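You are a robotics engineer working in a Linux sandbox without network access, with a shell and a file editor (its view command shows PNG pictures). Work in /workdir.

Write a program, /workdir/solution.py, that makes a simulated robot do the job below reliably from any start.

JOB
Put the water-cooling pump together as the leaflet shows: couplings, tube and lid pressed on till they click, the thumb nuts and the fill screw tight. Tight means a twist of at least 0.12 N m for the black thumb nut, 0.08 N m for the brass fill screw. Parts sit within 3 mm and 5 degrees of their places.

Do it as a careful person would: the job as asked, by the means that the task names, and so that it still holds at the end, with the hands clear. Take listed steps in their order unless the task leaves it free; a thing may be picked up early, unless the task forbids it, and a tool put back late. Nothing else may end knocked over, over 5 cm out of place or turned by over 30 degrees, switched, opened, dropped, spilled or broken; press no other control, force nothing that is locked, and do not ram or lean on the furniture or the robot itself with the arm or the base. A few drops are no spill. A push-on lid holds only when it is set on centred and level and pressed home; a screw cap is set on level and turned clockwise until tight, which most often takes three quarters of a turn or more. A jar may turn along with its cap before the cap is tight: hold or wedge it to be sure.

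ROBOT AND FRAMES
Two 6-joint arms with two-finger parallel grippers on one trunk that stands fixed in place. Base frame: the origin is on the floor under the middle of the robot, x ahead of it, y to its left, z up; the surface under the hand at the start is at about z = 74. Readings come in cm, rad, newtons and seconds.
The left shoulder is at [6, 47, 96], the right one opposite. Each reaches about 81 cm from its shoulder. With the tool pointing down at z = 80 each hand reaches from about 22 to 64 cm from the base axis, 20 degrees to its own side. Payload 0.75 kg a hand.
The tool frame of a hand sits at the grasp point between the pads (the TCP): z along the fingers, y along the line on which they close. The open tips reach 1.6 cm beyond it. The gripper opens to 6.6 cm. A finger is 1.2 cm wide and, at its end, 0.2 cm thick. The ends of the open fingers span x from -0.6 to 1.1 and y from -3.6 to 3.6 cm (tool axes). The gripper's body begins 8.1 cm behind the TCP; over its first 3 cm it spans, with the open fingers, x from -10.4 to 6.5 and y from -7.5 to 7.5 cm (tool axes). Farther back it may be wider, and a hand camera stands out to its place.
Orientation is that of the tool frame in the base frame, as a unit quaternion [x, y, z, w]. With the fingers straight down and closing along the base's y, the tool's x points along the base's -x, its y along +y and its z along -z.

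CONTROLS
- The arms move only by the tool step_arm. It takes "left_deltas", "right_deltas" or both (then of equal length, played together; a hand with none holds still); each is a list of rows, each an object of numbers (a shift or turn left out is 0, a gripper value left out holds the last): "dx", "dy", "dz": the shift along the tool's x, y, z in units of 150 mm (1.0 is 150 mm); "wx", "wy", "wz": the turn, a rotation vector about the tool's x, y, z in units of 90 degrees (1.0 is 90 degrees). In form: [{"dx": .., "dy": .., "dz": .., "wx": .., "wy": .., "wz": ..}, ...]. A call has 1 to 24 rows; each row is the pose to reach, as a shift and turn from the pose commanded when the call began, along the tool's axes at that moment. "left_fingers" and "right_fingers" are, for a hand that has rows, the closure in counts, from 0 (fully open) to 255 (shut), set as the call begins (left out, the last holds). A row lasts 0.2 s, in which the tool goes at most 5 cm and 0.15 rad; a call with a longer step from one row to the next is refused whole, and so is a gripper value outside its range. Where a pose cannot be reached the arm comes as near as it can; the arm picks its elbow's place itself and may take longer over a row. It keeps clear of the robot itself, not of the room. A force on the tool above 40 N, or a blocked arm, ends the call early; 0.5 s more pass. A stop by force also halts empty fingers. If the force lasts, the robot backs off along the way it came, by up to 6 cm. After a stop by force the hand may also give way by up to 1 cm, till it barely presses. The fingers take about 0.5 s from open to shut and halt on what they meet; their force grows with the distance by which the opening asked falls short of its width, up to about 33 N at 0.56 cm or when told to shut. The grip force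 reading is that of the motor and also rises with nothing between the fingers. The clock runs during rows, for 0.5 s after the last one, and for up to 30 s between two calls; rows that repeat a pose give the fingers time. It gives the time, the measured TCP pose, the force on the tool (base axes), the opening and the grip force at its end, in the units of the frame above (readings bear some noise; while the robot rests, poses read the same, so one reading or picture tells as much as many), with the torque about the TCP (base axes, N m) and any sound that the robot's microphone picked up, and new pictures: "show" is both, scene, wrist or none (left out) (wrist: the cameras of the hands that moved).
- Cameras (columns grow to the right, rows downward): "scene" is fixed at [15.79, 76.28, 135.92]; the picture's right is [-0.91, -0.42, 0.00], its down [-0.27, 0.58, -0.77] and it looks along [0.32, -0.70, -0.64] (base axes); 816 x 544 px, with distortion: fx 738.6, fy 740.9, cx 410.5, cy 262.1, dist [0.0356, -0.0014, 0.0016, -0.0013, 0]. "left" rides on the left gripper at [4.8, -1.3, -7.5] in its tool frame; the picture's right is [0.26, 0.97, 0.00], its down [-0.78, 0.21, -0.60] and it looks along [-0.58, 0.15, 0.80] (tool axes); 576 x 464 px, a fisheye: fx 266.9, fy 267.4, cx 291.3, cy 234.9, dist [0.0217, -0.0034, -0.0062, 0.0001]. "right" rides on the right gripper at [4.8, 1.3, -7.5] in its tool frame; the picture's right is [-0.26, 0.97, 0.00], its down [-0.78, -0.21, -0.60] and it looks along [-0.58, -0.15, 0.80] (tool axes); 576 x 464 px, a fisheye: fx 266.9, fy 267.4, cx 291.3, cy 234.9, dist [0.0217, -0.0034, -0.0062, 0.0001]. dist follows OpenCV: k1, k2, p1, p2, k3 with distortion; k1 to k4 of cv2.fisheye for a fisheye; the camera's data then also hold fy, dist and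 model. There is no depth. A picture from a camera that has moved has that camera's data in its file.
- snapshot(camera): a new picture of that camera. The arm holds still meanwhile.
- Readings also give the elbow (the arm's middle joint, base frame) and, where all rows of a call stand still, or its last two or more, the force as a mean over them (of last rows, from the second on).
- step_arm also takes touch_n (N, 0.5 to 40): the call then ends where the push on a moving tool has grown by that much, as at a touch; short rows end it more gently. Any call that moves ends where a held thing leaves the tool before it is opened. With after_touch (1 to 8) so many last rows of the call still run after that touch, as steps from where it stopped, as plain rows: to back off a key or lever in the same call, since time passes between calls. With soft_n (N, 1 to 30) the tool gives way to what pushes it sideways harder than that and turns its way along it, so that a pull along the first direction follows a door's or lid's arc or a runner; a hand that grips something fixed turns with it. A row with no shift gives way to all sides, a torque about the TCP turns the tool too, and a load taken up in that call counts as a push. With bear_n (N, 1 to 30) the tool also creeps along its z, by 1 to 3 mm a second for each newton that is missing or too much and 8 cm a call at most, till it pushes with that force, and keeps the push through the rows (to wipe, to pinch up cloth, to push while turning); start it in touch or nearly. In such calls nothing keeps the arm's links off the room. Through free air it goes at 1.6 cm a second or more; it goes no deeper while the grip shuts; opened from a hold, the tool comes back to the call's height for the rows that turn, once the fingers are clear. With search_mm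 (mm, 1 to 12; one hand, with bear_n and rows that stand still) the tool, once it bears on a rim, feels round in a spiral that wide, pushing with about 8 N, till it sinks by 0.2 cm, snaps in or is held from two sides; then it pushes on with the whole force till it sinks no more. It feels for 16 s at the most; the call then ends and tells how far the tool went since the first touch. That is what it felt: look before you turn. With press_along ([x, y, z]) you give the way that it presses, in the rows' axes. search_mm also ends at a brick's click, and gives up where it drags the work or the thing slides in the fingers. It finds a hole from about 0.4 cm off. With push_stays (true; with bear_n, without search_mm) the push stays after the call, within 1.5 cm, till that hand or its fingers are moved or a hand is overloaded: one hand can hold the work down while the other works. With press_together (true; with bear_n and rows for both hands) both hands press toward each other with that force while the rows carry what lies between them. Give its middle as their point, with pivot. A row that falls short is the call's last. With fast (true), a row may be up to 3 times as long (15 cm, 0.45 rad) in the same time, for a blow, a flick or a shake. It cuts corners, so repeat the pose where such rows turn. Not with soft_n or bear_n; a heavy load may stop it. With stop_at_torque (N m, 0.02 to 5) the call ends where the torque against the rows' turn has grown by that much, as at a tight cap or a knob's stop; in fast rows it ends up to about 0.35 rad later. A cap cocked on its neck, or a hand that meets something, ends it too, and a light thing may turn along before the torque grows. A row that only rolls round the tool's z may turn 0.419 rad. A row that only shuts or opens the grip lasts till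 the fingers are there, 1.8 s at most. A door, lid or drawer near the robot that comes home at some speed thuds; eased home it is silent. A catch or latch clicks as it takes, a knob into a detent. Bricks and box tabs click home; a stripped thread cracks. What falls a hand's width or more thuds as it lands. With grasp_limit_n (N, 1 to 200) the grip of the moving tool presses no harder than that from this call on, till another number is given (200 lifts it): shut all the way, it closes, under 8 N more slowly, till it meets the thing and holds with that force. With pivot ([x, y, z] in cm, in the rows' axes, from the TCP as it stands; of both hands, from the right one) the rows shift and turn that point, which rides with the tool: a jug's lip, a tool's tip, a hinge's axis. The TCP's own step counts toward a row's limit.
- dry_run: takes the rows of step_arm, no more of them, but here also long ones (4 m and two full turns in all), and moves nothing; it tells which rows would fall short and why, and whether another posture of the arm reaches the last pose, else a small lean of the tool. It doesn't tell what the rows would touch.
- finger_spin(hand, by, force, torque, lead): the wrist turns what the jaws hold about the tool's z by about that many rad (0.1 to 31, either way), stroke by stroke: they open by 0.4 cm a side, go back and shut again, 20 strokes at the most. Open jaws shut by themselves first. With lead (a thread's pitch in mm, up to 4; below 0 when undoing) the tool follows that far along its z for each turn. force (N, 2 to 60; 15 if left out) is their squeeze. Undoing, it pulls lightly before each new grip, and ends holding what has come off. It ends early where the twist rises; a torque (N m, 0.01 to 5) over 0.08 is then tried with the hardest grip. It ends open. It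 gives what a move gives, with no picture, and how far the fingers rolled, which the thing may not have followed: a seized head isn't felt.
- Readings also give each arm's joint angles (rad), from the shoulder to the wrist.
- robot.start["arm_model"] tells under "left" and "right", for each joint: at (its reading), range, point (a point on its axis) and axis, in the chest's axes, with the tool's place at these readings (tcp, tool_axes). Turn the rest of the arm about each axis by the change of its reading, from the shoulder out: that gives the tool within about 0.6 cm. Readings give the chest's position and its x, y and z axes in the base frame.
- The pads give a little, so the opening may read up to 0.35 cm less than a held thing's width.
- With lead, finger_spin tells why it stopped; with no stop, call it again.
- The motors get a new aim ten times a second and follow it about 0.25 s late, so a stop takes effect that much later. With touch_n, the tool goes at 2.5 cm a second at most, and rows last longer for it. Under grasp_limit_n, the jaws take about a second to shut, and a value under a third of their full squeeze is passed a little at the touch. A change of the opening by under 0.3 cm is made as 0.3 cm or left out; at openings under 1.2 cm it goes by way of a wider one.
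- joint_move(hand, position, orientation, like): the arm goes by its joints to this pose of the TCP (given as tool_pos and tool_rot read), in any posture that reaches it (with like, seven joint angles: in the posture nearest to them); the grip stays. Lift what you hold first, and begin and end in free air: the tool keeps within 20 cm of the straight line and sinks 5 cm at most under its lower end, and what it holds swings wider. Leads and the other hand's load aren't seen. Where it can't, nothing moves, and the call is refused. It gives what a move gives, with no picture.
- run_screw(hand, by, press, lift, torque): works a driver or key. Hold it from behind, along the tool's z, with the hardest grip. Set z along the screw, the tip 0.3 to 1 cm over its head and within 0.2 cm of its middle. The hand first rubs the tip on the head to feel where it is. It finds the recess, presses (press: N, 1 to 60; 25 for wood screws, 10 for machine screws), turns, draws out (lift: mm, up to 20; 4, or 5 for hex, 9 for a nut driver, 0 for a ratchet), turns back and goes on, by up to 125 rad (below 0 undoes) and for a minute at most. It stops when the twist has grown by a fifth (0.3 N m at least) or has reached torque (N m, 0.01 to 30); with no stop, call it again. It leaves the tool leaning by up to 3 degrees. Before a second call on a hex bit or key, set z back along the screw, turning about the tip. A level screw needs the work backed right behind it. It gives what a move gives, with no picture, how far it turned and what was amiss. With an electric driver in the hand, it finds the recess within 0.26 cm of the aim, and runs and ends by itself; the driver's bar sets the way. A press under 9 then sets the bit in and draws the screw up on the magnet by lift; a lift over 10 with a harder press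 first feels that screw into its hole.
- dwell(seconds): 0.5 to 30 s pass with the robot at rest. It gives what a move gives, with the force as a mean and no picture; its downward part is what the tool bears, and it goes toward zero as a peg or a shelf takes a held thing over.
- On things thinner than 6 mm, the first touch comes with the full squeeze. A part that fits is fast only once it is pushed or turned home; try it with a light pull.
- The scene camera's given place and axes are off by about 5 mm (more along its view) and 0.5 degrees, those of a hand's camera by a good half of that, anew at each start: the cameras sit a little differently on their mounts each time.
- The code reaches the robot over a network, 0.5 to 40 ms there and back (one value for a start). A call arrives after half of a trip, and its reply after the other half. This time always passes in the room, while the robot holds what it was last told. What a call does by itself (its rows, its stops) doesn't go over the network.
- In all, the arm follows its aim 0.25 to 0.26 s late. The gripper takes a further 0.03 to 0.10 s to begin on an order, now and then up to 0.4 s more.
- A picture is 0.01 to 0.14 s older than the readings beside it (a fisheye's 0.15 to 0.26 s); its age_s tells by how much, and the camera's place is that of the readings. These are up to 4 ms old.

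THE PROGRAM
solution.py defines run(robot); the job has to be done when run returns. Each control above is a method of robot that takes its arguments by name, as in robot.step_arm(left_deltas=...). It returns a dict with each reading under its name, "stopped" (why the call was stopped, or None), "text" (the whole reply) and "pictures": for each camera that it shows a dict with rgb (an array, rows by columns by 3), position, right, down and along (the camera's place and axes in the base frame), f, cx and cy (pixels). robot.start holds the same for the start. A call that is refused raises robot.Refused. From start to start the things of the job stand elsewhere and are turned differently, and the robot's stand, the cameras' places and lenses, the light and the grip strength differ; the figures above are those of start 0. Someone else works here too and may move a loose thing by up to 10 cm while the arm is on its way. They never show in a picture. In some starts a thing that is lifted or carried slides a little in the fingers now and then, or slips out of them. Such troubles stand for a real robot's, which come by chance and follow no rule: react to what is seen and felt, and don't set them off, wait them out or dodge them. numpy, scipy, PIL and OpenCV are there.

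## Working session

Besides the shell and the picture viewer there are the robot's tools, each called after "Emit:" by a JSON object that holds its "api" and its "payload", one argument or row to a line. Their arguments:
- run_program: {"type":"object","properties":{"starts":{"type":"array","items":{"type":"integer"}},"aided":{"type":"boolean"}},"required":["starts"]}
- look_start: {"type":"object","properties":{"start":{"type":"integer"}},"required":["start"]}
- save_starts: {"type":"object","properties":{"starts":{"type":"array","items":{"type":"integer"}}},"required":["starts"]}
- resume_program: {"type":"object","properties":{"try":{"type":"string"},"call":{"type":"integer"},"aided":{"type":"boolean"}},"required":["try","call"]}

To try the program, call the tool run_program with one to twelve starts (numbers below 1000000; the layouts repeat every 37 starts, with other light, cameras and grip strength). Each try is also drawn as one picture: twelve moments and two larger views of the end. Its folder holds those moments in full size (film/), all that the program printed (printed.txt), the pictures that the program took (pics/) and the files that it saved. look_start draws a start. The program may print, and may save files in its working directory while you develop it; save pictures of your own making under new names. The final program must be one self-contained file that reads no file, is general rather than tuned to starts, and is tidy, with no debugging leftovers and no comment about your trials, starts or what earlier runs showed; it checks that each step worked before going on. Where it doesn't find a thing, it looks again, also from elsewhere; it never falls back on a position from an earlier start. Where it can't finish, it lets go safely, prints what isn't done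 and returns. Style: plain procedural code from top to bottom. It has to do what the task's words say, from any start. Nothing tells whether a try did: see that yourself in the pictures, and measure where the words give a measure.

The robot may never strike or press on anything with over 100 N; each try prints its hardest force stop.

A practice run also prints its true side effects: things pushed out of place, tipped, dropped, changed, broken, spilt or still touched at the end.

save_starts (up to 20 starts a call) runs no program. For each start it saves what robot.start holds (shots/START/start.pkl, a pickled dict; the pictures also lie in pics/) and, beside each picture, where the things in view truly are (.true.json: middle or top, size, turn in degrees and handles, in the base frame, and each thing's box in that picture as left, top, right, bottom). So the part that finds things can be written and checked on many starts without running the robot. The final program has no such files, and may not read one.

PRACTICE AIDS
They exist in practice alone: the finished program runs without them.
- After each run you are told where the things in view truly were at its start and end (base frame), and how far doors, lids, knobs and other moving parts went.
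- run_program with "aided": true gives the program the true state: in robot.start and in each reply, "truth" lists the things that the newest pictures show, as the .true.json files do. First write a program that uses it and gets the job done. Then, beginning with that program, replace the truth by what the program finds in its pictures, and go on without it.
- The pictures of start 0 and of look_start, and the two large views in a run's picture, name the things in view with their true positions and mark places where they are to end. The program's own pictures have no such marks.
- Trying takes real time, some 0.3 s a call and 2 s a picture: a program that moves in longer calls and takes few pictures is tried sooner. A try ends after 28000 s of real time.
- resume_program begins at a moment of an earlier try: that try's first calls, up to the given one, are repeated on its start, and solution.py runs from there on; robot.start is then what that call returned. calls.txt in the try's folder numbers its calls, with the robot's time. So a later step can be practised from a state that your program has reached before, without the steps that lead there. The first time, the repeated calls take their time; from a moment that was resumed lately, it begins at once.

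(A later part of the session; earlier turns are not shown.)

```bash
cd /workdir; cat src/g_plan.py
```

```text
# ---------------------------------------------------------------- room for the hands

OBSTACLES = {}
# The trunk's front and top (x, z), and the balls on the hand (centre, radius) that the robot keeps off it.
TRUNK = np.array([16.7, 83.7])
TIP_CORNERS = [(-0.13, 0, 1.6), (0.835, 0, 1.6)]
HAND_BALLS = np.array([(x, side * y, z, r) for side in (1, -1) for x, y, z, r in (
    (0, 3.3, -1.6, 2.8), (0, 3.4, -5, 4), (0, 3.6, -9, 4.8), (-2, 1.1, -14, 6.3), (0, 0, -20, 6))])


def distance(shape, p):
    """Distance of points (in the shape's axes) from a shape; below zero inside it."""
    best = np.full(len(p), np.inf)
    for s in shape:
        if "low" in s:
            d = np.maximum(s["low"] - p, p - s["high"])
        else:
            r = np.linalg.norm(p[:, :2] - s["xy"], axis=1)
            d = np.c_[np.maximum(r - s["r"], s["bore"] - r if s["bore"] else -9),
                      np.maximum(s["z"][0] - p[:, 2], p[:, 2] - s["z"][1])]
        best = np.minimum(best, np.linalg.norm(np.maximum(d, 0), axis=1) + np.minimum(d.max(1), 0))
    return best


@functools.lru_cache(None)
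def hand_points(width):
    """Points on the gripper in the tool frame; the fourth column is the room that each needs."""
    points = []
    for back in (0, 0.7, 1.5, 2.5, 3.6, 5, 6.5, 8):
        for x in np.linspace(-0.13 - min(0.354 * back, 2.3), 0.835 + min(0.3 * back, 2), 3):
            for y in (max(0, min(0.15 * back - 0.3, 0.6)), min(0.23 + 0.41 * back, 3)):
                points += [(x, side * (width / 2 + y), 1.6 - back, 0.15 + 0.05 * back) for side in (1, -1)]
    for z in (-8.1, -11.1, -15):
        points += [(x, y, z, 1.0) for x in (-3.4, -1, 1, 3.4) for y in np.linspace(-7.5, 7.5, 8)]
        points += [(x, y, z, 1.0) for x in (-10.4, -8, -5.7, 5, 6.5) for y in (-3, 0, 3)]
    points += [(x, y, -6.8, 0.8) for x in (3.5, 6) for y in (-2, 0, 2)]
    points += [(0, 0, z, 6.0) for z in (-18, -22, -26)]
    return np.array(points)


@functools.lru_cache(None)
def thing_points(name):
    points = outline(SHAPES[kind(name)], 50 * X, 0.4 if kind(name) not in OBLONG else 1.0)[0]
    return np.c_[points, np.full(len(points), 0.2)]


def scenery(*without):
    """Everything that stands in the way, as shape, inverse pose, middle and radius."""
    items = [(shape_of(name), T) for name, T in THINGS.items() if name not in without] + list(OBSTACLES.values())
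    return [(shape, inv(T), at(T, centre), radius) for shape, T in items for centre, radius in [bounds(shape)]]


def room(world, T, points, limit=2.0):
    """The least gap, up to a limit, between the scenery and points that ride on pose T."""
    p, need = at(T, points[:, :3]), points[:, 3]
    for shape, back, centre, radius in world:
        near = np.linalg.norm(p - centre, axis=1) < radius + need + limit
        if near.any():
            limit = min(limit, (distance(shape, at(back, p[near])) - need[near]).min())
    return limit


def above_table(T, points):
    return (at(T, points[:, :3])[:, 2] - np.maximum(points[:, 3] - 0.2, 0)).min() - TABLE


def from_trunk(T):
    beyond = np.maximum(at(T, HAND_BALLS[:, :3])[:, ::2] - TRUNK, 0)
    return (np.hypot(*beyond.T) - HAND_BALLS[:, 3]).min()


def strain(hand, T, width, world, lift=2.5):
    """How awkward a pose of the hand is; infinite where it can't go there and lift off again."""
    q, points = joints_for(hand, T), hand_points(width)
    if q is None or joints_for(hand, shifted(T, lift * Z)) is None:
        return np.inf
    trunk = from_trunk(forward(hand, q)) if T[0, 3] < 40 else 9
    if above_table(T, points) < 0.03 or trunk < 0.1:
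        return np.inf
    free = room(world, T, points)
    if free < 0:
        return np.inf
    return (1 / (free + 0.25) + 4 * max(0, 0.65 - q[2]) + 0.1 * abs(q[5]) + 0.3 * abs(q[3])
            + 3 * max(0, q[4] - 1.9) + 2 * max(0, 0.4 - q[4]) + 1.5 * max(0, 1.8 - trunk))


def arm_gets_there(hand, T):
    """Asks the robot whether it would meet its own body at this pose."""
    arm = ARM[hand]
    over, goal = (backward(hand, shifted(T, d)) - arm["zero"] for d in (8 * Z, -0.2 * X - 0.2 * Z))
    base, path = forward(hand, arm["aim"]), list(np.linspace(arm["aim"], over, 21)[1:]) + [goal]
    text = call("dry_run", **{hand + "_deltas": [row(base, forward(hand, q)) for q in path]})["text"]
    return not re.search(r"\b%d\b.*\(row.*robot's body" % len(path), text)


# ---------------------------------------------------------------- planning

def hold(point, pad, opening, squeeze, across=None, side=0.0, floor=0.08):
    """The grip point on a part, its place on the pads (tool x, z), the opening before, the force, the part's axis
    along which the pads have to close, how far beside the point they do, and the least height of their tips."""
    return {"point": point, "pad": pad, "opening": opening, "squeeze": squeeze, "across": across, "side": side,
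            "floor": floor}


MOUNTING = {
    "impeller": hold((0, 0, 2.05), (0.35, 1.3), 5.2, 12),
    "ring": hold((0, 0, 0.2), (0.3, 1.48), 1.3, 8, side=2.25),
    "top": hold((-0.2, 0, 1.1), (0.25, 1.0), 6.6, 200, Y),
    "nut": hold((0, 0, 0.8), (0.2, 1.05), 3.0, 200),
    "coupling": hold((0, 0, 2.95), (0.35, 1.05), 3.0, 200),
    "strainer": hold((0, 0, 4.4), (0.35, 1.05), 3.2, 8),
    "tube": hold((0, 0, 3.0), (0.35, 0.5), 6.2, 200),
    "lid": hold((0, 0, 1.55), (0.35, 1.05), 6.4, 200),
    "screw": hold((0, 0, 1.5), (0.2, 1.1), 3.6, 200),
}
MOVING = {
    **MOUNTING, "body": hold((0, 0, 3.0), (0.35, 0.5), 6.6, 200, Y),
    "impeller": hold((0, 0, 1.7), (0.35, 1.0), 5.2, 15), "nut": hold((0, 0, 0.9), (0.35, 1.15), 3.0, 25),
    "coupling": hold((0, 0, 1.55), (0.35, 1.15), 3.0, 25), "tube": hold((0, 0, 5.8), (0.35, 0.4), 6.2, 25),
}
SPARE = {
    "body": [hold((x, 0, 3.0), (0.35, 0.5), 6.6, 200, Y) for x in (-5, -3, 3, 5)],
    "top": [hold((x, 0, 1.1), (0.25, 1.0), 6.6, 200, Y) for x in (-2.5, 2.5)]
    + [hold((*WELL, 2.75), (0.35, 1.3), 5.2, 200, floor=2.37)],
    "coupling": [hold((0, 0, 1.75), (0.35, 1.1), 5.2, 20, Z)],
    "tube": [hold((0, 0, z), (0.35, 0.4), 6.2, 200) for z in (2.5, 7.5)],
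}
SEATS = {"impeller": (*WELL, 2.78), "ring": (*WELL, 4.05), "top": (0, 0, 4.05),
         **{"nut %d" % (i + 1): (*xy, 6.24) for i, xy in enumerate(STUDS)},
         **{"coupling %d" % (i + 1): (*xy, 5.42) for i, xy in enumerate(PORTS)},
         "strainer": (*WELL, 6.2), "tube": (*WELL, 6.23), "lid": (*WELL, 14.4), "screw": (*WELL, 15.76)}
# How far over its seat a part must hover to be clear of the pump.
HOVER = {"impeller": 2.2, "ring": 1.3, "top": 3.3, "nut": 1.1, "coupling": 1.3, "strainer": 1.6, "tube": 6.2,
         "lid": 1.4, "screw": 1.3}
OBLONG = ("body", "top")
THREADED = ("nut", "screw")
PRESSED = ("coupling", "tube", "lid")
YAWS = np.arange(24) * 15 * DEG
SLANTS = [(skew, 0) for skew in (30, -30, 42, -42)] + list(itertools.product((0, 15, -15), (0, 12, -12, 21, -21, 30, -30)))
FAILED = []


def stance(T):
    """1 for upright, 0 for lying, -1 for upside down."""
    return int(T[2, 2] > 0.7) - int(T[2, 2] < -0.7)


def pump():
    """Where the pump is, or where it is about to be moved."""
    return STATE.get("pump goal", {**LAST_SEEN, **THINGS}["body"])


def by_cost(options):
    return sorted(options, key=lambda option: option["cost"])


def closing_headings(P, across):
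    """The level directions along which the pads can close on a thing at P; None if any will do."""
    if across is None and abs(P[2, 2]) > 0.99:
        return None
    line = np.cross(Z, P[:3, 2]) if across is None else P[:3, :3] @ across
    return [heading(line), heading(-line)] if abs(line[2]) < 0.4 else []


def upward(T):
    """The steepest direction along the pads of a tool at T, scaled to a rise of one."""
    up = Z - T[2, 1] * T[:3, 1]
    return up / up[2]


def grasps(name, P, holds, pitches, world, hands=HANDS, slants=((0, 0),)):
    """The ways to take a thing that rests at P, the best first. A slant is a skew and a sideways lean in degrees."""
    found = []
    for grip in holds:
        (x, z), lines = grip["pad"], closing_headings(P, grip["across"])
        rolls = not stance(P) and grip["across"] is None
        yaws = [(yaw, 0, 0) for yaw in YAWS] if lines is None else [
            (line + (90 + skew) * DEG, skew, lean) for line in lines for skew, lean in slants if rolls or not lean]
        for hand, pitch, (yaw, skew, lean), y in itertools.product(hands, pitches, yaws, {grip["side"], -grip["side"]}):
            R = rot(lean * DEG * way(yaw)) @ pointing(yaw, pitch * DEG)
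            opening = min(6.6, grip["opening"] + abs(skew) / 30)
            point, pad = at(P, grip["point"]), [0.35 + 0.35 * np.sign(pitch * grip["side"]) if pitch else x, y, z]
            T = frame(point - R @ pad, R)
            tips = at(T, TIP_CORNERS)[:, 2].min() - abs(R[2, 1]) * (opening / 2 + 0.23)
            T = shifted(T, max(0, TABLE + grip["floor"] - tips) * upward(T))
            if lean and at(inv(T), point)[2] > 1.35:
                continue
            cost = strain(hand, T, opening, world) + abs(pitch) / 30 + abs(skew) / 15 + abs(lean) / 20
            if cost < np.inf:
                cost += 0.4 * (grip is not holds[0])
                cost += 2 * sum(h == hand and norm(gap(U, T) * [1, 1, 1, 3, 3, 3]) < 1.5 for h, U in FAILED)
                found.append({"cost": cost, "hand": hand, "tool": T, "pitch": pitch, "skew": skew, "hold": grip,
                              "opening": opening, "grip": squared(inv(T) @ P, grip), "place": None})
    return by_cost(found)


def squared(pose, grip):
    """The pose in the tool frame that a thing takes when the pads close on it."""
    point = at(pose, grip["point"])
    if grip["side"]:
        return shifted(pose, (np.sign(point[1]) * (grip["side"] - 0.02) - point[1]) * Y)
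    axis = pose[:3, 2] if grip["across"] is None else pose[:3, :3] @ grip["across"]
    turn = align(axis, unit(axis * ([1, 0, 1] if grip["across"] is None else Y)))
    return twisted(pose, np.r_[-point[1] * Y, rotvec(turn)], point)


def girth(name, plan):
    """The opening at which the pads meet a thing that is grasped as planned."""
    widths = np.arange(plan["opening"], 0, -0.05)
    pads = np.stack(np.meshgrid((0, 0.2, 0.35, 0.5, 0.7), widths / 2, (0.6, 1.0, 1.3, 1.55)), -1).reshape(-1, 3)
    touch = distance(SHAPES[kind(name)], at(inv(plan["grip"]), pads)).reshape(len(widths), -1).min(1) < 0
    return widths[touch.argmax()] if touch.any() else 0.4


def seat_hands(name, B, far=59.0):
    """The hands that can hold a part upright over its seat."""
    seat, grip, arm = at(B, SEATS[name]), MOUNTING[kind(name)], ARM["left"]
    wrist = seat[2] + grip["point"][2] + grip["pad"][1] + HOVER[kind(name)] + 1.5 + arm["links"][2] - arm["shoulder"][2]
    return [hand for hand in HANDS if 24 < stretch(hand, seat) < np.sqrt(far ** 2 - wrist ** 2) and seat[0] > 25]


def seat_poses(name, hand, grip, world):
    """The poses of a part on its seat in which this hand can hold it, the best first."""
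    B, part, found = pump(), kind(name), []
    seat, opening = at(B, SEATS[name]), MOUNTING[part]["opening"]
    for turn in (0,) if part == "top" else YAWS:
        P = frame(seat, B[:3, :3] @ spin(turn))
        T = shifted(P @ inv(grip), (1.3 if part == "ring" else 0.2) * Z)
        if part in THREADED and (room(world, T, hand_points(opening)) < 0 or from_trunk(T) < 0):
            return []
        cost = strain(hand, T, opening, world, HOVER[part] + 1.3)
        if cost < np.inf:
            wrist = joints_for(hand, T)[5]  # the arm is softest sideways, so that is where the pads should brace a part
            cost += 0.6 * wrist * (part in THREADED) + 2.5 * np.sin(wrist) ** 2 * (part in PRESSED)
            found.append({"cost": cost + 0.5 * unit(B[:2, 3] - seat[:2]) @ T[:2, 0], "pose": P})
    return by_cost(found)


def mounting_plans(name, P, world, seated):
    """The grasps that take an upright part straight to its seat. The dict seated remembers the seat's costs."""
    plans = []
    pitches, hands = ((0, 20, 35), HANDS) if name == "top" else ((0,), seat_hands(name, pump()))
    for grasp in grasps(name, P, [MOUNTING[kind(name)]], pitches, world, hands) if P[2, 2] > 0.99 else ():
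        grip = grasp["grip"]
        key = (grasp["hand"], round(grip[1, 3]), grasp["pitch"], name == "top" and grip[0, 0] > 0)
        if key not in seated:
            seated[key] = seat_poses(name, grasp["hand"], grip, scenery(name))
        if seated[key]:
            plans.append({**grasp, "cost": grasp["cost"] + seated[key][0]["cost"]})
    return by_cost(plans)


def resting(name, R, spot, level=TABLE):
    """The pose of a thing that rests on a level surface with its middle over a spot."""
    P = frame((0, 0, 0), R)
    low = at(P, thing_points(name)[:, :3])[:, 2].min()
    return frame(np.r_[(spot - middle(name, P))[:2], level - low], R)


def spots():
    grid = np.array([(x, y, TABLE) for x in range(25, 60, 2) for y in range(-44, 46, 2)], float)
    return grid[on_mat(grid) > 4]


def tipping_grasps(name, P, world):
    """The grasps after which a quarter turn of the wrist brings the part nearer to upright."""
    found = grasps(name, P, [MOVING[kind(name)]], (48, 52, 56, -34, -38, -42), world)
    return [g for g in found if stance(P) or g["tool"][:2, 2] @ P[:2, 2] < 0]


def progress(name, P, world, seated):
    """3: ready to be mounted, 2: upright, 1: can be stood up, 0: none of these."""
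    if stance(P) == 1:
        return 3 if mounting_plans(name, P, world, seated) else 2
    return int(stance(P) == 0 and bool(tipping_grasps(name, P, world)))


def placing(name, grasp, turn, spot, wanted, world, seated):
    """The grasp with a pose on this spot that gets the part as far as wanted, or None."""
    hand, pitch, grip, points, tried = grasp["hand"], grasp["pitch"], grasp["grip"], thing_points(name), 0
    best = radial(hand, spot)
    if name == "top" and not turn:
        best = heading(pump()[:3, 0]) - heading(pointing(0, pitch * DEG) @ grip[:3, 0])
    for yaw in best + np.array([0, 30, -30, 60, -60, 90, -90, 120, -120, 150, -150, 180]) * DEG:
        R = pointing(yaw, (pitch - turn * np.sign(pitch)) * DEG)
        if joints_for(hand, frame(spot + 2 * Z, R)) is None:
            continue
        R = R @ grip[:3, :3]
        P = resting(name, align(R[:, 2], np.sign(R[2, 2]) * Z if stance(R) else unit(R[:, 2] * [1, 1, 0])) @ R, spot)
        if (strain(hand, P @ inv(grip), grasp["hold"]["opening"], world) < 3.5 and room(world, P, points) > 1.2
                and on_mat(at(P, points[:, :3])).min() > 1):
            if progress(name, P, world, seated) >= wanted:
                return {**grasp, "place": P}
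            tried += 1
            if stance(P) == 1 and name != "top" or tried > 5:
                return None


def placings(name, options, turn, wanted, keep_off=()):
    """The best few ways to put a part down after one of these grasps and a turn of the wrist."""
    picks = list({(g["hand"], g["pitch"], id(g["hold"])): g for g in options[::-1]}.values())
    places, world, seated = spots(), scenery(name) + list(keep_off), {}
    free = np.min([distance(shape, at(back, places + z * Z)) for shape, back, _, _ in world for z in (0.3, 2)], 0)
    free = np.minimum(free - 0.5 * bounds(SHAPES[kind(name)])[1], 8)
    away = np.linalg.norm(places - middle(name), axis=1)
    takers = (seat_hands(name, pump()) if wanted > 1 else ()) or HANDS
    awkward = np.array([min(abs(stretch(hand, s) - 44) for hand in takers) for s in places])
    cost = 6 / np.maximum(free, 0.1) + 0.06 * awkward + 0.02 * away
    usable = (free > 1.5) & (awkward < (13.5 if wanted == 3 else 30)) & (away > (0 if turn else 6))
    tries = by_cost({"cost": cost[i] + g["cost"], "spot": places[i], "grasp": g} for i in np.flatnonzero(usable) for g in picks
                    if stretch(g["hand"], places[i]) < 60 + 0.3 * max(0, g["pitch"] - turn * np.sign(g["pitch"])))
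    plans = (placing(name, t["grasp"], turn, t["spot"], wanted, world, seated) for t in tries[:500])
    return itertools.islice(filter(None, plans), 3)


def moving_grasps(name, world):
    """The plain ways to take a part only to move it, or else the awkward ones."""
    P, plain = THINGS[name], [MOVING[kind(name)]]
    return grasps(name, P, plain, (0, 20, 35, 48, 56, -20), world) or grasps(
        name, P, plain + SPARE.get(kind(name), []), (0, 20, 35, 48, 53, 58, 64, -20, -35), world, HANDS, SLANTS)


def relay_plans(name, keep_off=()):
    """Ways to put a part down elsewhere, nearer to being mounted where that can be."""
    P, world = THINGS[name], scenery()
    level = moving_grasps(name, world)
    tipping = [] if stance(P) == 1 else tipping_grasps(name, P, world)
    stages = {1: [(level, 0, 3), (level, 0, 2)], 0: [(tipping, 90, 3), (tipping, 90, 2), (level, 0, 1), (level, 0, 0)],
              -1: [(tipping, 90, 1), (level, 0, 0)]}[stance(P)]
    for stage in stages:
        yield from placings(name, *stage, keep_off)


def in_the_way(name):
    """The fewest loose things without which this part could be grasped, and the room that the hand would need."""
    loose = [thing for thing in (*SEATS, "body") if thing in THINGS and thing not in (name, "ring")]
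    near = sorted(loose, key=lambda t: norm(middle(t) - middle(name)) - bounds(shape_of(t))[1])[:5]
    groups = [group for count in (1, 2) for group in itertools.combinations(near, count)] + [near]
    for group in sorted(groups, key=lambda g: len(g) + 2 * ("body" in g)):
        for grasp in moving_grasps(name, scenery(*group))[:1]:
            T = grasp["tool"] @ frame(-6 * Z)
            return group, ([box(22, 19, -12, 12, "clear")], inv(T), T[:3, 3], 19.0)
    return (), None


def needs_relay(name, B):
    P = THINGS[name]
    return stance(P) != 1 or all(stretch(hand, P[:3, 3]) > 58.5 for hand in seat_hands(name, B))


def pump_cost(B):
    """About how much work the rest of the job takes with the pump at B."""
    cost = 0.0
    for name in SEATS:
        if name not in MOUNTED or name in TURNED:
            hands = seat_hands(name, B, 57.8)
            if not hands:
                return np.inf
            cost += 0.015 * max(0, min(stretch(hand, at(B, SEATS[name])) for hand in hands) - 48)
            if name in THINGS:
                cost += needs_relay(name, B) * {"ring": 3, "top": 2}.get(name, 0.5)
    return cost


def slide_path(B, P):
    twist = gap(B, P)
    count = int(norm(twist[:3]) / 1.5 + abs(twist[5]) / 0.2) + 2
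    return [twisted(B, share * twist, B[:3, 3]) for share in np.linspace(0, 1, count)]


def pump_plans(must):
    """Ways to slide the pump to where the job is easier, each with the parts that have to make room."""
    B, plans = THINGS["body"], []
    marks = {name: at(T, thing_points(name)[::2, :3]) for name, T in THINGS.items() if name != "body"}
    for name, (shape, T) in OBSTACLES.items():
        points = at(T, outline(shape, 50 * X, 1.0)[0])
        marks[name] = points[points[:, 2] < TABLE + 8]
    names, first = list(marks), np.cumsum([0] + [len(m) for m in marks.values()])[:-1]
    marks, plate = np.vstack(list(marks.values())), SHAPES["body"][0]["high"]
    fixed = np.array([name not in SEATS or name == "ring" for name in names])
    wanted = np.array([3.0 if name in OBSTACLES or name == "ring" else 1.5 for name in names])

    def gaps(T):
        beyond = np.maximum(np.abs(at(inv(T), marks)[:, :2]) - plate[:2], 0)
        return np.minimum.reduceat(np.hypot(*beyond.T), first)

    places, now = [], gaps(B)
    for spot, turn in itertools.product(spots(), np.arange(-90, 91, 22.5) * DEG):
        P = frame(np.r_[spot[:2], B[2, 3]], spin(turn) @ B[:3, :3])
        if min(stretch(hand, spot) for hand in HANDS) < 57 and 4 * must < norm(spot - B[:3, 3]) < 30:
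            if (gaps(P) > wanted)[fixed].all() and on_mat(at(P, thing_points("body")[:, :3])).min() > 1.5:
                places.append({"cost": pump_cost(P) + 0.05 * norm(spot - B[:3, 3]) + 0.4 * abs(turn), "place": P})
    picks = grasps("body", B, [MOVING["body"]] + SPARE["body"], (0, 15, 30, 40, 50), scenery())
    limit = 99 if must else pump_cost(B) - 1.5
    walls = [item for item, name in zip(scenery("body"), [n for n in THINGS if n != "body"] + list(OBSTACLES))
             if name not in SEATS]
    for option in by_cost(places):
        if option["cost"] > limit:
            break
        P, path = option["place"], slide_path(B, option["place"])
        along = np.array([gaps(T) for T in path])
        hit = (along.min(0) < np.minimum(1.0, now - 0.1)) | (along[-1] < wanted)
        blockers = [name for name, h in zip(names, hit) if h]
        cost = option["cost"] + 0.15 * np.maximum(0, 4 - along[-1])[~hit].sum()
        if hit[fixed].any() or cost > limit:
            continue
        cost += sum(0.3 if needs_relay(name, P) else 0.8 for name in blockers) + ("top" in blockers)
        for grasp in picks if cost < limit else ():
            effort = max(strain(grasp["hand"], T @ inv(B) @ grasp["tool"], 6.6, walls) for T in path[::-2])
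            if effort < np.inf:
                plans.append({**grasp, "cost": cost + 0.2 * (effort + grasp["cost"]), "place": P, "blockers": blockers})
                limit = min(limit, plans[-1]["cost"])
    return by_cost(plans)
```

```bash
cd /workdir; cat src/h_afind.py
```

```text
# ---------------------------------------------------------------- finding things

# The colour that marks a thing, the heights on its axis where that shows, its least and greatest area (cm2).
MARKS = {
    "body": ("black", (2.8,), 35, 170), "top": ("white", (1.8,), 30, 130),
    "fitting holder": ("pink", (0.4,), 30, 110), "seal holder": ("pink", (0.7,), 15, 75),
    "lid": ("black", (1.3,), 7, 34), "impeller": ("yellow", (1.9,), 2, 16), "screw": ("yellow", (1.2,), 1, 8),
    "strainer": ("blue", (0.6, 2.8, 5.3), 0.5, 12), "ring": ("red", (0.2,), 1.5, 14), "nut": ("black", (0.7,), 1, 5.5),
    "tube": ("black", (0.6,), 2, 26), "coupling": ("grey", (1.6,), 0.3, 8),
}
SHOWS_AS = {"black": set(LOOKS), "grey": set(LOOKS), "white": set(LOOKS) - {"black"}, "pink": {"pink"}, "red": {"red"},
            "yellow": {"orange", "brown", "brass"}, "blue": {"blue", "mesh"}}
LANDMARKS = ("body", "top", "fitting holder", "seal holder", "lid", "impeller")
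# Poses of the left hand that show the table (x, y, z, yaw, pitch); the right hand's are their mirror images.
SURVEY = [(28, 16, 89, -30, -15), (30, 24, 100, 0, 5), (32, 32, 90, 60, -10), (38, 40, 91, -20, 10),
          (38, 34, 89, -120, -15), (46, 34, 93, -90, 0), (50, 26, 89, -50, -15), (44, 10, 89, -150, -15),
          (40, 10, 92, 0, 15), (49, 10, 89, 60, -15)]
CONVINCING = {**dict.fromkeys(MARKS, 0.68), "tube": 0.52, "coupling": 0.5}
ASKEW = 2
LEAFLET = [box(0.3, 44, 0, 30.6, "white")]
CELLS = np.stack(np.meshgrid(np.arange(10, 90, 0.5), np.arange(-60, 60, 0.5), TABLE), -1)[:, :, 0]


def colour_mask(pic, colour):
    light, red, blue = hues(pic["rgb"])
    neutral = (np.abs(red) < 0.2) & (np.abs(blue) < 0.12)
    mask = {"green": (np.abs(red + 0.32) < 0.1) & (np.abs(blue + 0.17) < 0.08) & (light > 75),
            "black": (pic["rgb"].max(2) < np.where(red + blue < -0.38, 36, 80)) & (red < 0.25) & (np.abs(blue) < 0.4),
            "white": neutral & (light > 140), "grey": neutral & (light > 85),
            "pink": (red > 0.15) & (blue > -0.12), "red": (red > 0.6) & (blue > -0.25),
            "yellow": blue < -0.4, "blue": (blue > 0.22) & (red < -0.25)}[colour]
    return mask.astype(np.uint8) & pic["free"]


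def covered(pic, things):
    """The pixels in which these (shape, pose) things show."""
    grid, eye = ARM[pic["hand"]]["camera"]["rays"], pic["T"][:3, 3]
    d = grid.reshape(-1, 3) @ pic["T"][:3, :3].T
    hit = np.zeros(len(d), np.uint8)
    for shape, T in things:
        centre, radius = bounds(shape)
        ray = at(T, centre) - eye
        near = np.flatnonzero(d @ ray > np.sqrt(ray @ ray - radius ** 2) if norm(ray) > radius else hit == 0)
        hit[near[cast(shape, at(inv(T), eye), d[near] @ T[:3, :3])[0] < np.inf]] = 1
    return cv2.resize(cv2.dilate(hit.reshape(grid.shape[:2]), np.ones((3, 3))), pic["free"].shape[::-1]) > 0


def blobs(pic, colour, anywhere):
    """The pixel lists of the patches of a colour that no known thing accounts for."""
    mask = cv2.morphologyEx(colour_mask(pic, colour), cv2.MORPH_CLOSE, np.ones((3, 3)))
    known = [([s for s in shape_of(name) if s["look"] in SHOWS_AS[colour]], T) for name, T in THINGS.items()]
    mask[covered(pic, [thing for thing in known if thing[0]] + list(OBSTACLES.values()))] = 0
    _, labels, stats, _ = cv2.connectedComponentsWithStats(mask)
    green = colour_mask(pic, "green")
    for i in np.flatnonzero(stats[1:, cv2.CC_STAT_AREA] > 15) + 1:
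        patch = (labels == i).astype(np.uint8)
        rim = (cv2.dilate(patch, np.ones((15, 15))) - patch) & pic["free"]
        if anywhere or (rim & green).sum() > 0.2 * rim.sum():
            yield np.argwhere(patch)[:, ::-1]


def orientations(name, stances, axis):
    """The ways in which a thing may rest whose patch is longest along this heading."""
    turns = [spin(axis + yaw) for yaw in YAWS]
    upright = {"body": [turns[i] for i in (0, 1, 11, 12, 13, 23)], "top": turns[::12], "fitting holder": turns[::12],
               "seal holder": turns[:12]}.get(name, turns[:1])
    lying = [] if name == "ring" else [R @ rot(90 * DEG * X) for R in turns]
    leaning = [rot(tilt * DEG * way(yaw)) @ R for tilt in (25, 50, 72, 108, 130, 155) for yaw in YAWS[::2]
               for R in upright]
    ways = {1: upright, 0: lying, -1: [R @ rot(np.pi * X) for R in upright], ASKEW: leaning}
    return [R for s in stances for R in ways[s]]


def support(pic, pixel):
    """The height at which the ray of a pixel meets a known thing or the table."""
    eye, ray = pic["T"][:3, 3], rays(pic, pixel)
    depth = paint(eye, ray[None], [(shape_of(name), T) for name, T in THINGS.items()])[0][0]
    return max(TABLE, eye[2] - depth * abs(ray[2]))


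def guesses(pic, name, stances, spread, anywhere=False):
    """Score, pose and covariance of each patch of a picture that could be this thing."""
    colour, heights, least, most = MARKS[kind(name)]
    if name == "body" and "top" in MOUNTED:
        colour, heights, least, most = "white", (5.8,), 20, 170
    eye, found = pic["T"][:3, 3], []
    for pixels in blobs(pic, colour, anywhere):
        floor = support(pic, pixels.mean(0)) if ASKEW in stances else TABLE
        points = on_level(pic, pixels, floor + heights[0])
        centre, scatter = points.mean(0), np.cov(points[:, :2].T)
        reach = norm(centre - eye)
        beside = "mat" in STATE and on_mat(centre[None])[0] < -9
        if beside or not (least < len(pixels) * (reach / pic["f"]) ** 2 < most and reach < 46 and 12 < centre[0] < 78):
            continue
        tries, axis = [], heading(np.linalg.eigh(scatter)[1][:, 1])
        for R, height in itertools.product(orientations(name, stances, axis), heights):
            P = resting(name, R, centre, floor)
            mark = at(P, height * Z)
            P = shifted(P, on_level(pic, project(pic, centre), mark[2]) - mark)
            tries.append(slide(pic, shape_of(name), P, max(3, 0.5 * np.sqrt(scatter.trace()) * pic["f"] / reach)))
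        for _, P in sorted(tries, key=lambda t: -t[0])[:3]:
            P, score, count, cov = refit(pic, name, resting(name, P[:3, :3], middle(name, P), floor), spread)
            if score > 0.5 and count > 14:
                found.append((score * count / (count + 5), P, cov))
    return sorted(found, key=lambda f: -f[0])


def shows(pic, name, T):
    """Whether most of a thing at T would be in the picture, and near enough."""
    points = at(T, thing_points(name)[::3, :3])
    return norm(middle(name, T) - pic["T"][:3, 3]) < 44 and is_free(pic, project(pic, points)).mean() > 0.6


def examine(pics, name, T):
    """How well all pictures bear out a thing at T, and the pose that they agree on."""
    views = [pic for pic in pics if shows(pic, name, T)]
    for reach in (4, 0):
        fits = [refit(pic, name, T, (0.25, 0.08, 0.005, 0.1), reach) for pic in views]
        fits = [f for f in fits if f[2] > 10]
        if not fits:
            return 0.0, T
        weights = np.array([f[2] * f[1] ** 4 + 1e-9 for f in fits])
        twist = weights @ np.array([gap(T, f[0]) for f in fits]) / weights.sum()
        T = twisted(T, twist * [1, 1, 0, 0, 0, 1], T[:3, 3])
    counts = np.sqrt([f[2] for f in fits])
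    return (counts @ [f[1] for f in fits] + 0.45 * 3) / (counts.sum() + 3), T


def is_gone(pics, name):
    """Whether the pictures show that a thing which no hand holds has left its place."""
    if any(arm["held"] == name for arm in ARM.values()) or sum(shows(pic, name, THINGS[name]) for pic in pics) < 3:
        return False
    return examine(pics, name, THINGS[name])[0] < CONVINCING[kind(name)] - 0.25


def triangulate(pics, name, T, cov):
    """The pose, with height and tilt, that the pictures together give a thing that is about at T."""
    shape, noise = shape_of(name), np.diag([0.08, 0.08, 0.08, 0.03, 0.03, 0.03]) ** 2
    for reach, pic in itertools.product((9, 4), [pic for pic in pics if shows(pic, name, T)]):
        near = neighbours(pic, name, T)
        U, score, _, known = fit(pic, shape, slide(pic, shape, T, reach, near)[1], (T, middle(name, T), cov + noise), near)
        if score > CONVINCING[kind(name)] - 0.1:
            T, cov = U, known
    return T


def on_seat(name, T):
    """Whether a part at T is on its seat, or stands in it."""
    if name not in SEATS or "body" not in THINGS or T[2, 2] < 0.97:
        return False
    return norm((at(inv(THINGS["body"]), T[:3, 3]) - SEATS[name] - 0.3 * Z) / [0.45, 0.45, 0.9]) < 1


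def identify(pics, names, stances, anywhere):
    """Enters things of one kind where the pictures show them best."""
    name, tried, askew = names[0], [], ASKEW in stances
    spread = (0.5, 0.8, 0.2, 0.15) if askew else (0.5, 0.08, 0.005, 0.15)
    found = [g for pic in pics for g in guesses(pic, name, stances, spread, anywhere)]
    if askew and name in LAST_SEEN and "body" in THINGS:
        found.append((1, THINGS["body"] @ frame(SEATS[name] + 0.3 * Z), np.diag([0.2, 0.2, 0.4, 0.1, 0.1, 0.02]) ** 2))
    for _, P, cov in sorted(found, key=lambda f: -f[0]):
        P = P if askew else resting(name, P[:3, :3], middle(name, P))
        if len(tried) < 8 + 4 * len(names) and all(norm(gap(t[0], P) * [1, 1, 1, 2, 2, 2]) > 0.8 for t in tried):
            tried.append((P, *examine(pics, name, triangulate(pics, name, P, cov) if askew else P)))
    for _, score, P in sorted(tried, key=lambda t: -t[1] - 0.04 * (stance(t[2]) == stances[0])):
        note("seen", name, score, middle(name, P), P[:3, 2])
        apart = on_seat(name, P) or room(scenery(), P, np.r_[middle(name, frame()), 0][None]) > 0.5
        if names and apart and score > CONVINCING[kind(name)] and above_table(P, thing_points(name)) > -0.4:
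            THINGS[names.pop(0)] = P


def calibrate(pics):
    """Finds the large things, and from them the errors of both arms."""
    sightings, poses = [], {}
    for name in LANDMARKS:
        found = [(pic, *g) for pic in pics for g in guesses(pic, name, (1,), (2, 1, 0.06, 0.1))[:1] if g[0] > 0.65]
        groups = [[f for f in found if norm(gap(g[2], f[2]) * [1, 1, 0, 0, 0, 4]) < 5] for g in found]
        group = max(groups, key=lambda g: sum(f[1] ** 4 for f in g), default=[])
        note("landmark", name, len(found), len(group), [round(f[1], 2) for f in group])
        if group:
            P = max(group, key=lambda f: f[1])[2]
            poses[name] = frame(np.r_[P[:2, 3], TABLE], spin(heading(P[:3, 0])))
            sightings += [sighting(pic, name, T, cov) for pic, _, T, cov in group]
    for reach in (12, 5, None):
        THINGS.update(adjust(sightings, poses, HANDS))
        poses, sightings = dict(THINGS), []
        for pic in pics:
            arm = ARM[pic["hand"]]
            pic["T"] = forward(pic["hand"], pic["q"] + arm["zero"]) @ arm["mount"]
            for name in (name for name in poses if reach and shows(pic, name, poses[name])):
                T, score, count, cov = refit(pic, name, poses[name], (2, 1, 0.06, 0.08), reach)
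                if score > 0.7 and count > 25:
                    sightings.append(sighting(pic, name, T, cov))


def table_map(pics, colour):
    """For each cell of the table, the share of the pictures that show it in this colour."""
    hits, views = np.zeros(CELLS.shape[:2]), np.full(CELLS.shape[:2], 0.01)
    for pic in pics:
        pixels = project(pic, CELLS)
        seen = is_free(pic, pixels) & (np.linalg.norm(CELLS - pic["T"][:3, 3], axis=2) < 60)
        hits += seen * sample(colour_mask(pic, colour), pixels, cv2.INTER_NEAREST)
        views += seen
    return (hits / views).astype(np.float32)


def cell(image, points):
    return sample(image, np.clip((points[..., :2] - CELLS[0, 0, :2]) / 0.5, 0, np.array(image.shape[::-1]) - 1))


def on_mat(points):
    """How far these points are inside the mat's border."""
    return cell(STATE["mat"], points)


def map_table(pics):
    """Finds the border of the mat, and the leaflet that leans behind the work."""
    green, white = table_map(pics, "green"), table_map(pics, "white")
    _, labels, stats, _ = cv2.connectedComponentsWithStats(cv2.erode((green > 0.4).astype(np.uint8), np.ones((3, 3))))
    mat = np.argwhere(labels == 1 + stats[1:, cv2.CC_STAT_AREA].argmax())[:, ::-1]
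    inside = cv2.fillConvexPoly(np.zeros(green.shape, np.uint8), cv2.convexHull(mat.astype(np.int32)), 1)
    depth, beyond = (cv2.distanceTransform(mask, cv2.DIST_L2, 5) for mask in (inside, 1 - inside))
    STATE["mat"] = 0.5 * (depth - beyond + 1)
    feet, best = CELLS[40:-40, 70:150].reshape(-1, 3), (0.25, None)
    for yaw in np.arange(-30, 31, 1.5) * DEG:
        line = feet[:, None] + np.outer(np.arange(-20.5, 21), way(yaw + 90 * DEG))
        score = (cell(green, line - 0.8 * way(yaw)) * cell(white, line + 0.8 * way(yaw))).mean(1)
        best = max(best, (score.max(), frame(feet[score.argmax()], spin(yaw) @ nod(30 * DEG))), key=lambda b: b[0])
    note("leaflet", best[0], best[1] is not None and best[1][:3, 3])
    if best[1] is not None:
        OBSTACLES["leaflet"] = (LEAFLET, best[1])


def inventory(pics, effort):
    """Enters the things that are missing: 1 on the mat, 2 also beside it or tipped over, 3 also askew or perched."""
    if "ring" not in THINGS and "ring" not in MOUNTED and "seal holder" in THINGS:
        score, P = examine(pics, "ring", shifted(THINGS["seal holder"], 1.33 * Z))
        if score > 0.68:
            THINGS["ring"] = P
    for stage, part in itertools.product(range(effort), MARKS):
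        names = [name for name in missing() if kind(name) == part]
        if names and (stage < 2 or names[0] in SEATS):
            lost = names[0] in LAST_SEEN
            usual = stance(LAST_SEEN[names[0]]) if lost else int(part not in ("tube", "coupling"))
            others = [s for s in (1, 0, -1) if s != usual and (stage or lost) and names[0] in SEATS]
            identify(pics, names, [usual] + others + [ASKEW] * (stage == 2), stage > 0)


def missing():
    return [name for name in ("body", "fitting holder", "seal holder", *SEATS) if name not in {**THINGS, **MOUNTED}]
```

```bash
cd /workdir; cat src/h_handle.py
```

```text
# ---------------------------------------------------------------- getting about

def open_to(hand, width):
    play(hand, [ARM[hand]["aim"]] * 2, **{hand + "_fingers": int(np.clip(38.2 * (6.6 - width), 0, 255))})


def shut(hand, force):
    play(hand, [ARM[hand]["aim"]] * 3, **{hand + "_fingers": 255}, grasp_limit_n=force)


def settle(hand, T, tolerance=0.1, tries=3):
    """Moves to T until the readings show the tool within the tolerance. Returns what is left."""
    for _ in range(tries):
        move(hand, T, 1.2)
        miss = norm(gap(T, tool(hand))[:3] * [1, 1, 0.7])
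        if miss < tolerance:
            break
    return miss


def rise(hand, height, pace=1.5):
    """Lifts the tool straight up, as far as the arm reaches."""
    for up in np.arange(height, 0.3, -1.0):
        if joints_for(hand, shifted(tool(hand), up * Z), 0.01) is not None:
            move(hand, shifted(tool(hand), up * Z), pace)
            return


def loaded_points(hand):
    """The points of the gripper and of what it holds, in the tool frame."""
    arm = ARM[hand]
    points = hand_points(round(arm["width"], 1))
    if not arm["held"]:
        return points
    load = thing_points(arm["held"])
    return np.vstack([points, np.c_[at(arm["grip"], load[:, :3]), load[:, 3]]])


def leg_room(hand, A, B, arc, world, points):
    """The least gap around the hand on its way from A to B."""
    count = int(max(norm(gap(A, B)[:3]) / 1.5, np.abs(backward(hand, A) - backward(hand, B)).max() / 0.12)) + 2
    least = 2.0
    for share in np.linspace(0, 1, count):
        T = between(hand, A, B, share, arc)
        if from_trunk(T) < -0.6:
            return -1.0
        least = min(least, room(world, T, points), above_table(T, points))
    return least


def lifted(hand, T, z):
    """The reachable pose at height z that is nearest to being straight over T."""
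    for back in (0, 2, 4, 7, 10, 14):
        U = shifted(T, max(0, z - T[2, 3]) * Z - back * way(radial(hand, T[:3, 3])))
        if joints_for(hand, U, 0.0) is not None:
            return U


def route(hand, start, goal, world, points):
    """The lowest clear way between two poses: its least gap, and its legs as (pose, arc)."""
    first, last = (max(0, 1.3 - min(room(world, T, points), above_table(T, points))) for T in (start, goal))
    best = (-9.0, [(goal, True)])
    for z in max(start[2, 3], goal[2, 3]) + np.array([0, 2, 4, 7, 10, 14, 18, 23]):
        A, B = lifted(hand, start, z), lifted(hand, goal, z)
        if A is None or B is None:
            continue
        far = norm(gap(A, B)[:2]) > 1.5 or norm(gap(A, B)[3:]) > 0.15
        least = min(leg_room(hand, A, B, True, world, points) + (0 if far else max(first, last)),
                    leg_room(hand, start, A, False, world, points) + first,
                    leg_room(hand, B, goal, False, world, points) + last)
        best = max(best, (least, [(A, False), (B, True), (goal, False)]), key=lambda b: b[0])
        if least >= 1.2:
            break
    return best


def home(hand):
    return frame((27, 43 if hand == "left" else -43, 103), pointing(0))


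def travel(hand, goal, pace=3.5):
    """Takes the hand to a pose by a clear way, with the other hand out of it."""
    if STATE["busy"] != hand:
        travel(other(hand), home(other(hand)))
    STATE["busy"] = hand
    world, points = scenery(ARM[hand]["held"]), loaded_points(hand)
    least, legs = route(hand, tool(hand), goal, world, points)
    if least < 1.2:
        via = frame(ARM[hand]["shoulder"] + 40 * way(0.6 * radial(hand, goal[:3, 3])) + 4 * Z, pointing(0))
        first, second = route(hand, tool(hand), via, world, points), route(hand, via, goal, world, points)
        if min(first[0], second[0]) > least + 0.2:
            least, legs = min(first[0], second[0]), first[1] + second[1]
    if least < 0:
        raise Mishap("there is no clear way")
    for T, arc in legs:
        if norm(gap(tool(hand), T) * [1, 1, 1, 10, 10, 10]) > 0.5:
            move(hand, T, pace if arc else 0.7 * pace, arc=arc)


def below_top(name, T):
    """How far the fingertips of a tool at T are below the top of a thing."""
    points = outline(shape_of(name), 50 * X, 1.0)[0]
    return at(THINGS[name], points)[:, 2].max() - at(T, [0.35, 0, 1.6])[2]


def view_over(hand, name, T):
    """A pose near grasp T from which the camera sees the thing well."""
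    points, world = at(THINGS[name], thing_points(name)[:, :3]), scenery()
    clear, ahead = below_top(name, T), np.cross(T[:3, 1], Z)
    best = (-9, shifted(T, 2.5 * upward(T)))
    for up, back in itertools.product((2.5, 4.5, 1.2, 0.6), (0, 2, 4, 6, 9, -2, -4)):
        U = shifted(T, (clear + up) * upward(T) - back * ahead)
        worth = in_view(hand, U, points).mean() - 0.015 * abs(back) - 0.02 * abs(up - 2.5)
        if worth > best[0] and strain(hand, U, 6.6, world, 0) < np.inf:
            best = (worth, U)
    return best[1]


# ---------------------------------------------------------------- taking and putting down

COLLAR = 2.1
SWINGS = (0.25, -0.25, 0.55, -0.55, 0.9, -0.9)


def flipped(name, T):
    """A round thing's pose after it is turned end over end."""
    return twisted(T, np.r_[0, 0, 0, np.pi * unit(np.cross(T[:3, 2], Z + 0.1 * X))], middle(name, T))


def check_place(pic, name, reach):
    """Updates the pose of a resting thing from a close picture."""
    P = THINGS[name]
    spread = (0.6, 0.06, 0.006 if stance(P) else 0.03, 0.12)
    T, score, count, _ = relocate(pic, name, P, spread, reach)
    note("check", name, score, count, gap(P, T))
    if kind(name) == "coupling":
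        U, rival, _, _ = refit(pic, name, flipped(name, P), spread, reach)
        note("flipped", rival)
        T, score = (U, rival) if rival > score + 0.1 else (T, score)
    THINGS[name] = T
    show(pic, name)
    if score < CONVINCING[kind(name)] - 0.13 or count < 15:
        THINGS[name] = P
        forget(name)
        raise Mishap("the %s is not where it was" % name)


def check_width(hand):
    arm = ARM[hand]
    name = arm["held"]
    if not max(0.15, arm["girth"] - 0.6) < arm["width"] < arm["girth"] + 0.45:
        if arm["width"] < 0.15:
            forget(name)
        raise Mishap("the %s is not in the fingers as it should be" % name)


def check_grip(hand, pic):
    """Updates the pose of the held thing, as it was taken or as it has slid since. False if it isn't made out."""
    check_width(hand)
    arm, T = ARM[hand], tool(hand)
    name, taken = arm["held"], T @ arm["taken"]
    turn, pad = np.kron(np.eye(2), T[:3, :3]), at(T, [0.35, 0, 1.1])
    shape, near, enough = shape_of(name), neighbours(pic, name, taken), CONVINCING[kind(name)]
    firm = (0.15, 0.04, 0.1, 0.04, 0.04, 0.08) if name == "ring" else (0.15, 0.04, 0.06, 0.008, 0.015, 0.02)

    def fitted(start, anchor, spread):
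        return fit(pic, shape, start, (anchor, pad, turn @ np.diag(spread) ** 2 @ turn.T), near, (8, 4, 2))[:2]

    def sought(starts, swing):
        spread = (0.6, 0.04, 0.6, firm[3], swing, firm[5])
        return max((fitted(slide(pic, shape, S, 24, near)[1], S, spread) for S in starts), key=lambda f: f[1])

    P, score = fitted(THINGS[name], taken, firm)
    if score < enough + 0.1:
        slid, rival = sought([shifted(taken, -drop * Z) for drop in np.arange(0, bounds(shape)[1], 0.6)], firm[4])
        swung = sought([twisted(taken, np.r_[0, 0, 0, angle * T[:3, 1]], pad) for angle in SWINGS], 0.3)
        if swung[1] > rival + 0.1 and norm(gap(taken, swung[0])[3:]) > 0.15:
            slid, rival = swung
        note("rival", score, rival, gap(arm["taken"], inv(T) @ slid))
        if rival > max(score + 0.15, enough - 0.08):
            P, score, arm["taken"] = slid, rival, inv(T) @ slid
    note("grip", name, score, gap(arm["plan"]["grip"], inv(T) @ P), arm["width"])
    if score > enough - 0.2:
        arm["grip"], THINGS[name] = inv(T) @ P, P
    show(pic, name)
    return score > enough - 0.2


def close_on(name, plan):
    hand, hold = plan["hand"], plan["hold"]
    grip = squared(inv(tool(hand)) @ THINGS[name], hold)
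    if hold is MOUNTING["coupling"]:  # with the fingertips down on its collar it can't tip when it is pressed in
        shut(hand, 3)
        play(hand, [pressing(hand, shifted(tool(hand), -0.3 * Z), force) for force in (2, 5, 8, 9, 9, 9)])
        note("collar", at(tool(hand), [0.35, 0, 1.6])[2] - TABLE, ARM[hand]["force"], ARM[hand]["width"])
        grip = frame(np.r_[grip[:2, 3], 1.6 + COLLAR], align(grip[:3, 2], -Z) @ grip[:3, :3])
    shut(hand, hold["squeeze"])
    ARM[hand].update(held=name, plan=plan, grip=grip, taken=grip, girth=girth(name, plan))
    note("took", name, ARM[hand]["width"], ARM[hand]["girth"])


def grasp_at(name, plan):
    """Looks at a thing from close by and closes the fingers on it as planned."""
    hand, before = plan["hand"], THINGS[name]
    FAILED.append((hand, plan["tool"]))
    if ARM[hand]["width"] < 6.4:
        open_to(hand, 6.6)
    travel(hand, view_over(hand, name, plan["tool"]))
    check_place(look(hand), name, 25)
    point, moved = at(before, plan["hold"]["point"]), gap(before, THINGS[name])
    turn = moved[5] if kind(name) in OBLONG or not stance(before) else 0
    T = twisted(plan["tool"], np.r_[at(THINGS[name], plan["hold"]["point"]) - point, 0, 0, turn], point)
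    if (norm(moved * [1, 1, 1, 4, 4, 4]) > 2 or joints_for(hand, T, 0.0) is None
            or room(scenery(), T, hand_points(plan["opening"])) < -0.2):
        raise Mishap("the %s lies a little elsewhere" % name)
    if plan["opening"] < 6.4:
        open_to(hand, plan["opening"])
    over = shifted(T, min(below_top(name, T) + 0.8, tool(hand)[2, 3] - T[2, 3]) * upward(T))
    if norm(gap(tool(hand), over)[:2]) > 3:
        travel(hand, over)
    settle(hand, over, 0.2, 2)
    if settle(hand, T, 0.12) > 0.45:
        raise Mishap("the fingers do not get down to the %s" % name)
    close_on(name, plan)
    try:
        check_width(hand)
    except Mishap:
        ARM[hand]["held"] = None
        open_to(hand, plan["opening"])
        raise
    FAILED.pop()


def take(name, plan):
    grasp_at(name, plan)
    rise(plan["hand"], 3.0)
    check_grip(plan["hand"], look(plan["hand"]))


def holding(hand, P):
    """The tool pose that holds the held thing at P."""
    return P @ inv(ARM[hand]["grip"])


def release(hand, width):
    arm = ARM[hand]
    play(hand, [arm["q"] - SAG])
    arm["held"] = None
    open_to(hand, width)


def step_back(hand, name):
    """Takes the open hand off a thing and a picture of it."""
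    T = tool(hand)
    rise(hand, 1.5, 0.7)
    rise(hand, below_top(name, tool(hand)) + 1.0)
    open_to(hand, 6.6)
    travel(hand, view_over(hand, name, T))
    return look(hand)


def landing(plan):
    """The tool pose that rests the held thing on its place, as level as the hand can hold it there."""
    hand, P = plan["hand"], plan["place"]
    name, grip = ARM[hand]["held"], ARM[hand]["grip"][:3, :3]
    slid = rotvec(plan["grip"][:3, :3].T @ grip)
    for share in np.linspace(0, 1, 6):
        T = holding(hand, resting(name, P[:3, :3] @ rot(share * slid), middle(name, P)))
        free = above_table(T, hand_points(plan["opening"]))
        if joints_for(hand, T, 0.0) is not None and free > -0.2:
            break
    return shifted(T, max(0, -0.2 - free) * Z)


def set_down(plan):
    """Puts the held thing on the table as planned and sees how it has come to rest."""
    hand = plan["hand"]
    name = ARM[hand]["held"]
    travel(hand, shifted(landing(plan), 2.0 * Z))
    margin = -0.1 if check_grip(hand, look(hand)) else 0.5
    T = landing(plan)
    settle(hand, shifted(T, (0.6 + margin) * Z), 0.3, 2)
    move(hand, shifted(tool(hand), (T[2, 3] + margin - tool(hand)[2, 3]) * Z), 0.5)
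    note("down", name, gap(plan["place"], THINGS[name]))
    check_width(hand)
    release(hand, plan["hold"]["opening"])
    THINGS[name] = resting(name, plan["place"][:3, :3], middle(name))
    check_place(step_back(hand, name), name, 12)


def put_away(hand):
    """Puts down what the hand holds, wherever there is room."""
    arm = ARM[hand]
    name, plan = arm["held"], arm["plan"]
    options = [{**plan, "grip": arm["grip"], "pitch": pitch} for pitch in {plan["pitch"], 0, 52, -34}]
    stages = [(options, 0, wanted) for wanted in (3, 2, 1, 0)] + [([plan], 0, 0)]
    found = next(itertools.chain.from_iterable(placings(name, *stage) for stage in stages), None)
    if found is None:
        raise Mishap("there is no room to put the %s down" % name)
    set_down(found)


def first_possible(plans):
    return next((plan for plan in itertools.islice(plans, 30) if arm_gets_there(plan["hand"], plan["tool"])), None)


def relay(name, keep_off=()):
    """Puts a part, or else what keeps the hand from it, on a better spot."""
    plan = first_possible(relay_plans(name, keep_off))
    blockers, needed = ((), None) if plan else in_the_way(name)
    for blocker in blockers:
        if blocker == "body" and "pump goal" not in STATE:
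            return place_pump(True)
        plan = blocker != "body" and first_possible(relay_plans(blocker, [*keep_off, needed]))
        if plan:
            name = blocker
            break
    if not plan:
        raise Mishap("the %s can't be grasped" % name)
    note("relay", name, plan["hand"], plan["tool"][:3, 3], plan["pitch"], plan["skew"], plan["place"][:3, 3])
    take(name, plan)
    set_down(plan)


def bring(name):
    """Gets a part upright into a hand that can mount it, by way of the table where needed. Returns that hand."""
    for relays in range(7):
        if relays == 4 and stance(THINGS[name]) == 1 and not mounting_plans(name, THINGS[name], scenery(), {}):
            place_pump(True)
        plan = first_possible(mounting_plans(name, THINGS[name], scenery(), {}))
        if plan:
            note("bring", name, plan["hand"], plan["tool"][:3, 3])
            take(name, plan)
            return plan["hand"]
        relay(name)
    raise Mishap("the %s does not get to the pump" % name)


def level(B):
    return frame(np.r_[B[:2, 3], TABLE], spin(heading(B[:3, 0])))


def slide_pump(plan):
    """Draws the pump, which is too heavy to carry, over the mat."""
    hand = plan["hand"]
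    grasp_at("body", plan)
    start, goal = tool(hand), holding(hand, plan["place"])
    goal[2, 3] = start[2, 3] + 0.5
    try:
        move(hand, shifted(start, 0.5 * Z), 0.5)
        move(hand, goal, 1.0)
        note("slid", gap(goal, tool(hand)), ARM[hand]["force"])
    finally:
        release(hand, 6.6)
        THINGS["body"] = level(THINGS["body"])
    check_place(step_back(hand, "body"), "body", 25)


def place_pump(must):
    """Moves the pump to where the hands can work on it from above, if that is needed or pays."""
    for _ in range(12):
        plan = first_possible(pump_plans(must or pump_cost(THINGS["body"]) == np.inf))
        if plan is None:
            return
        note("pump", plan["hand"], plan["pitch"], plan["place"][:3, 3], plan["blockers"], plan["cost"])
        if not plan["blockers"]:
            return slide_pump(plan)
        shape = SHAPES["body"]
        swept = [(shape, inv(T), T[:3, 3], 11.0) for T in slide_path(THINGS["body"], plan["place"])[::-2]]
        STATE["pump goal"] = plan["place"]
        try:
            relay(plan["blockers"][0], swept)
        finally:
            del STATE["pump goal"]
```

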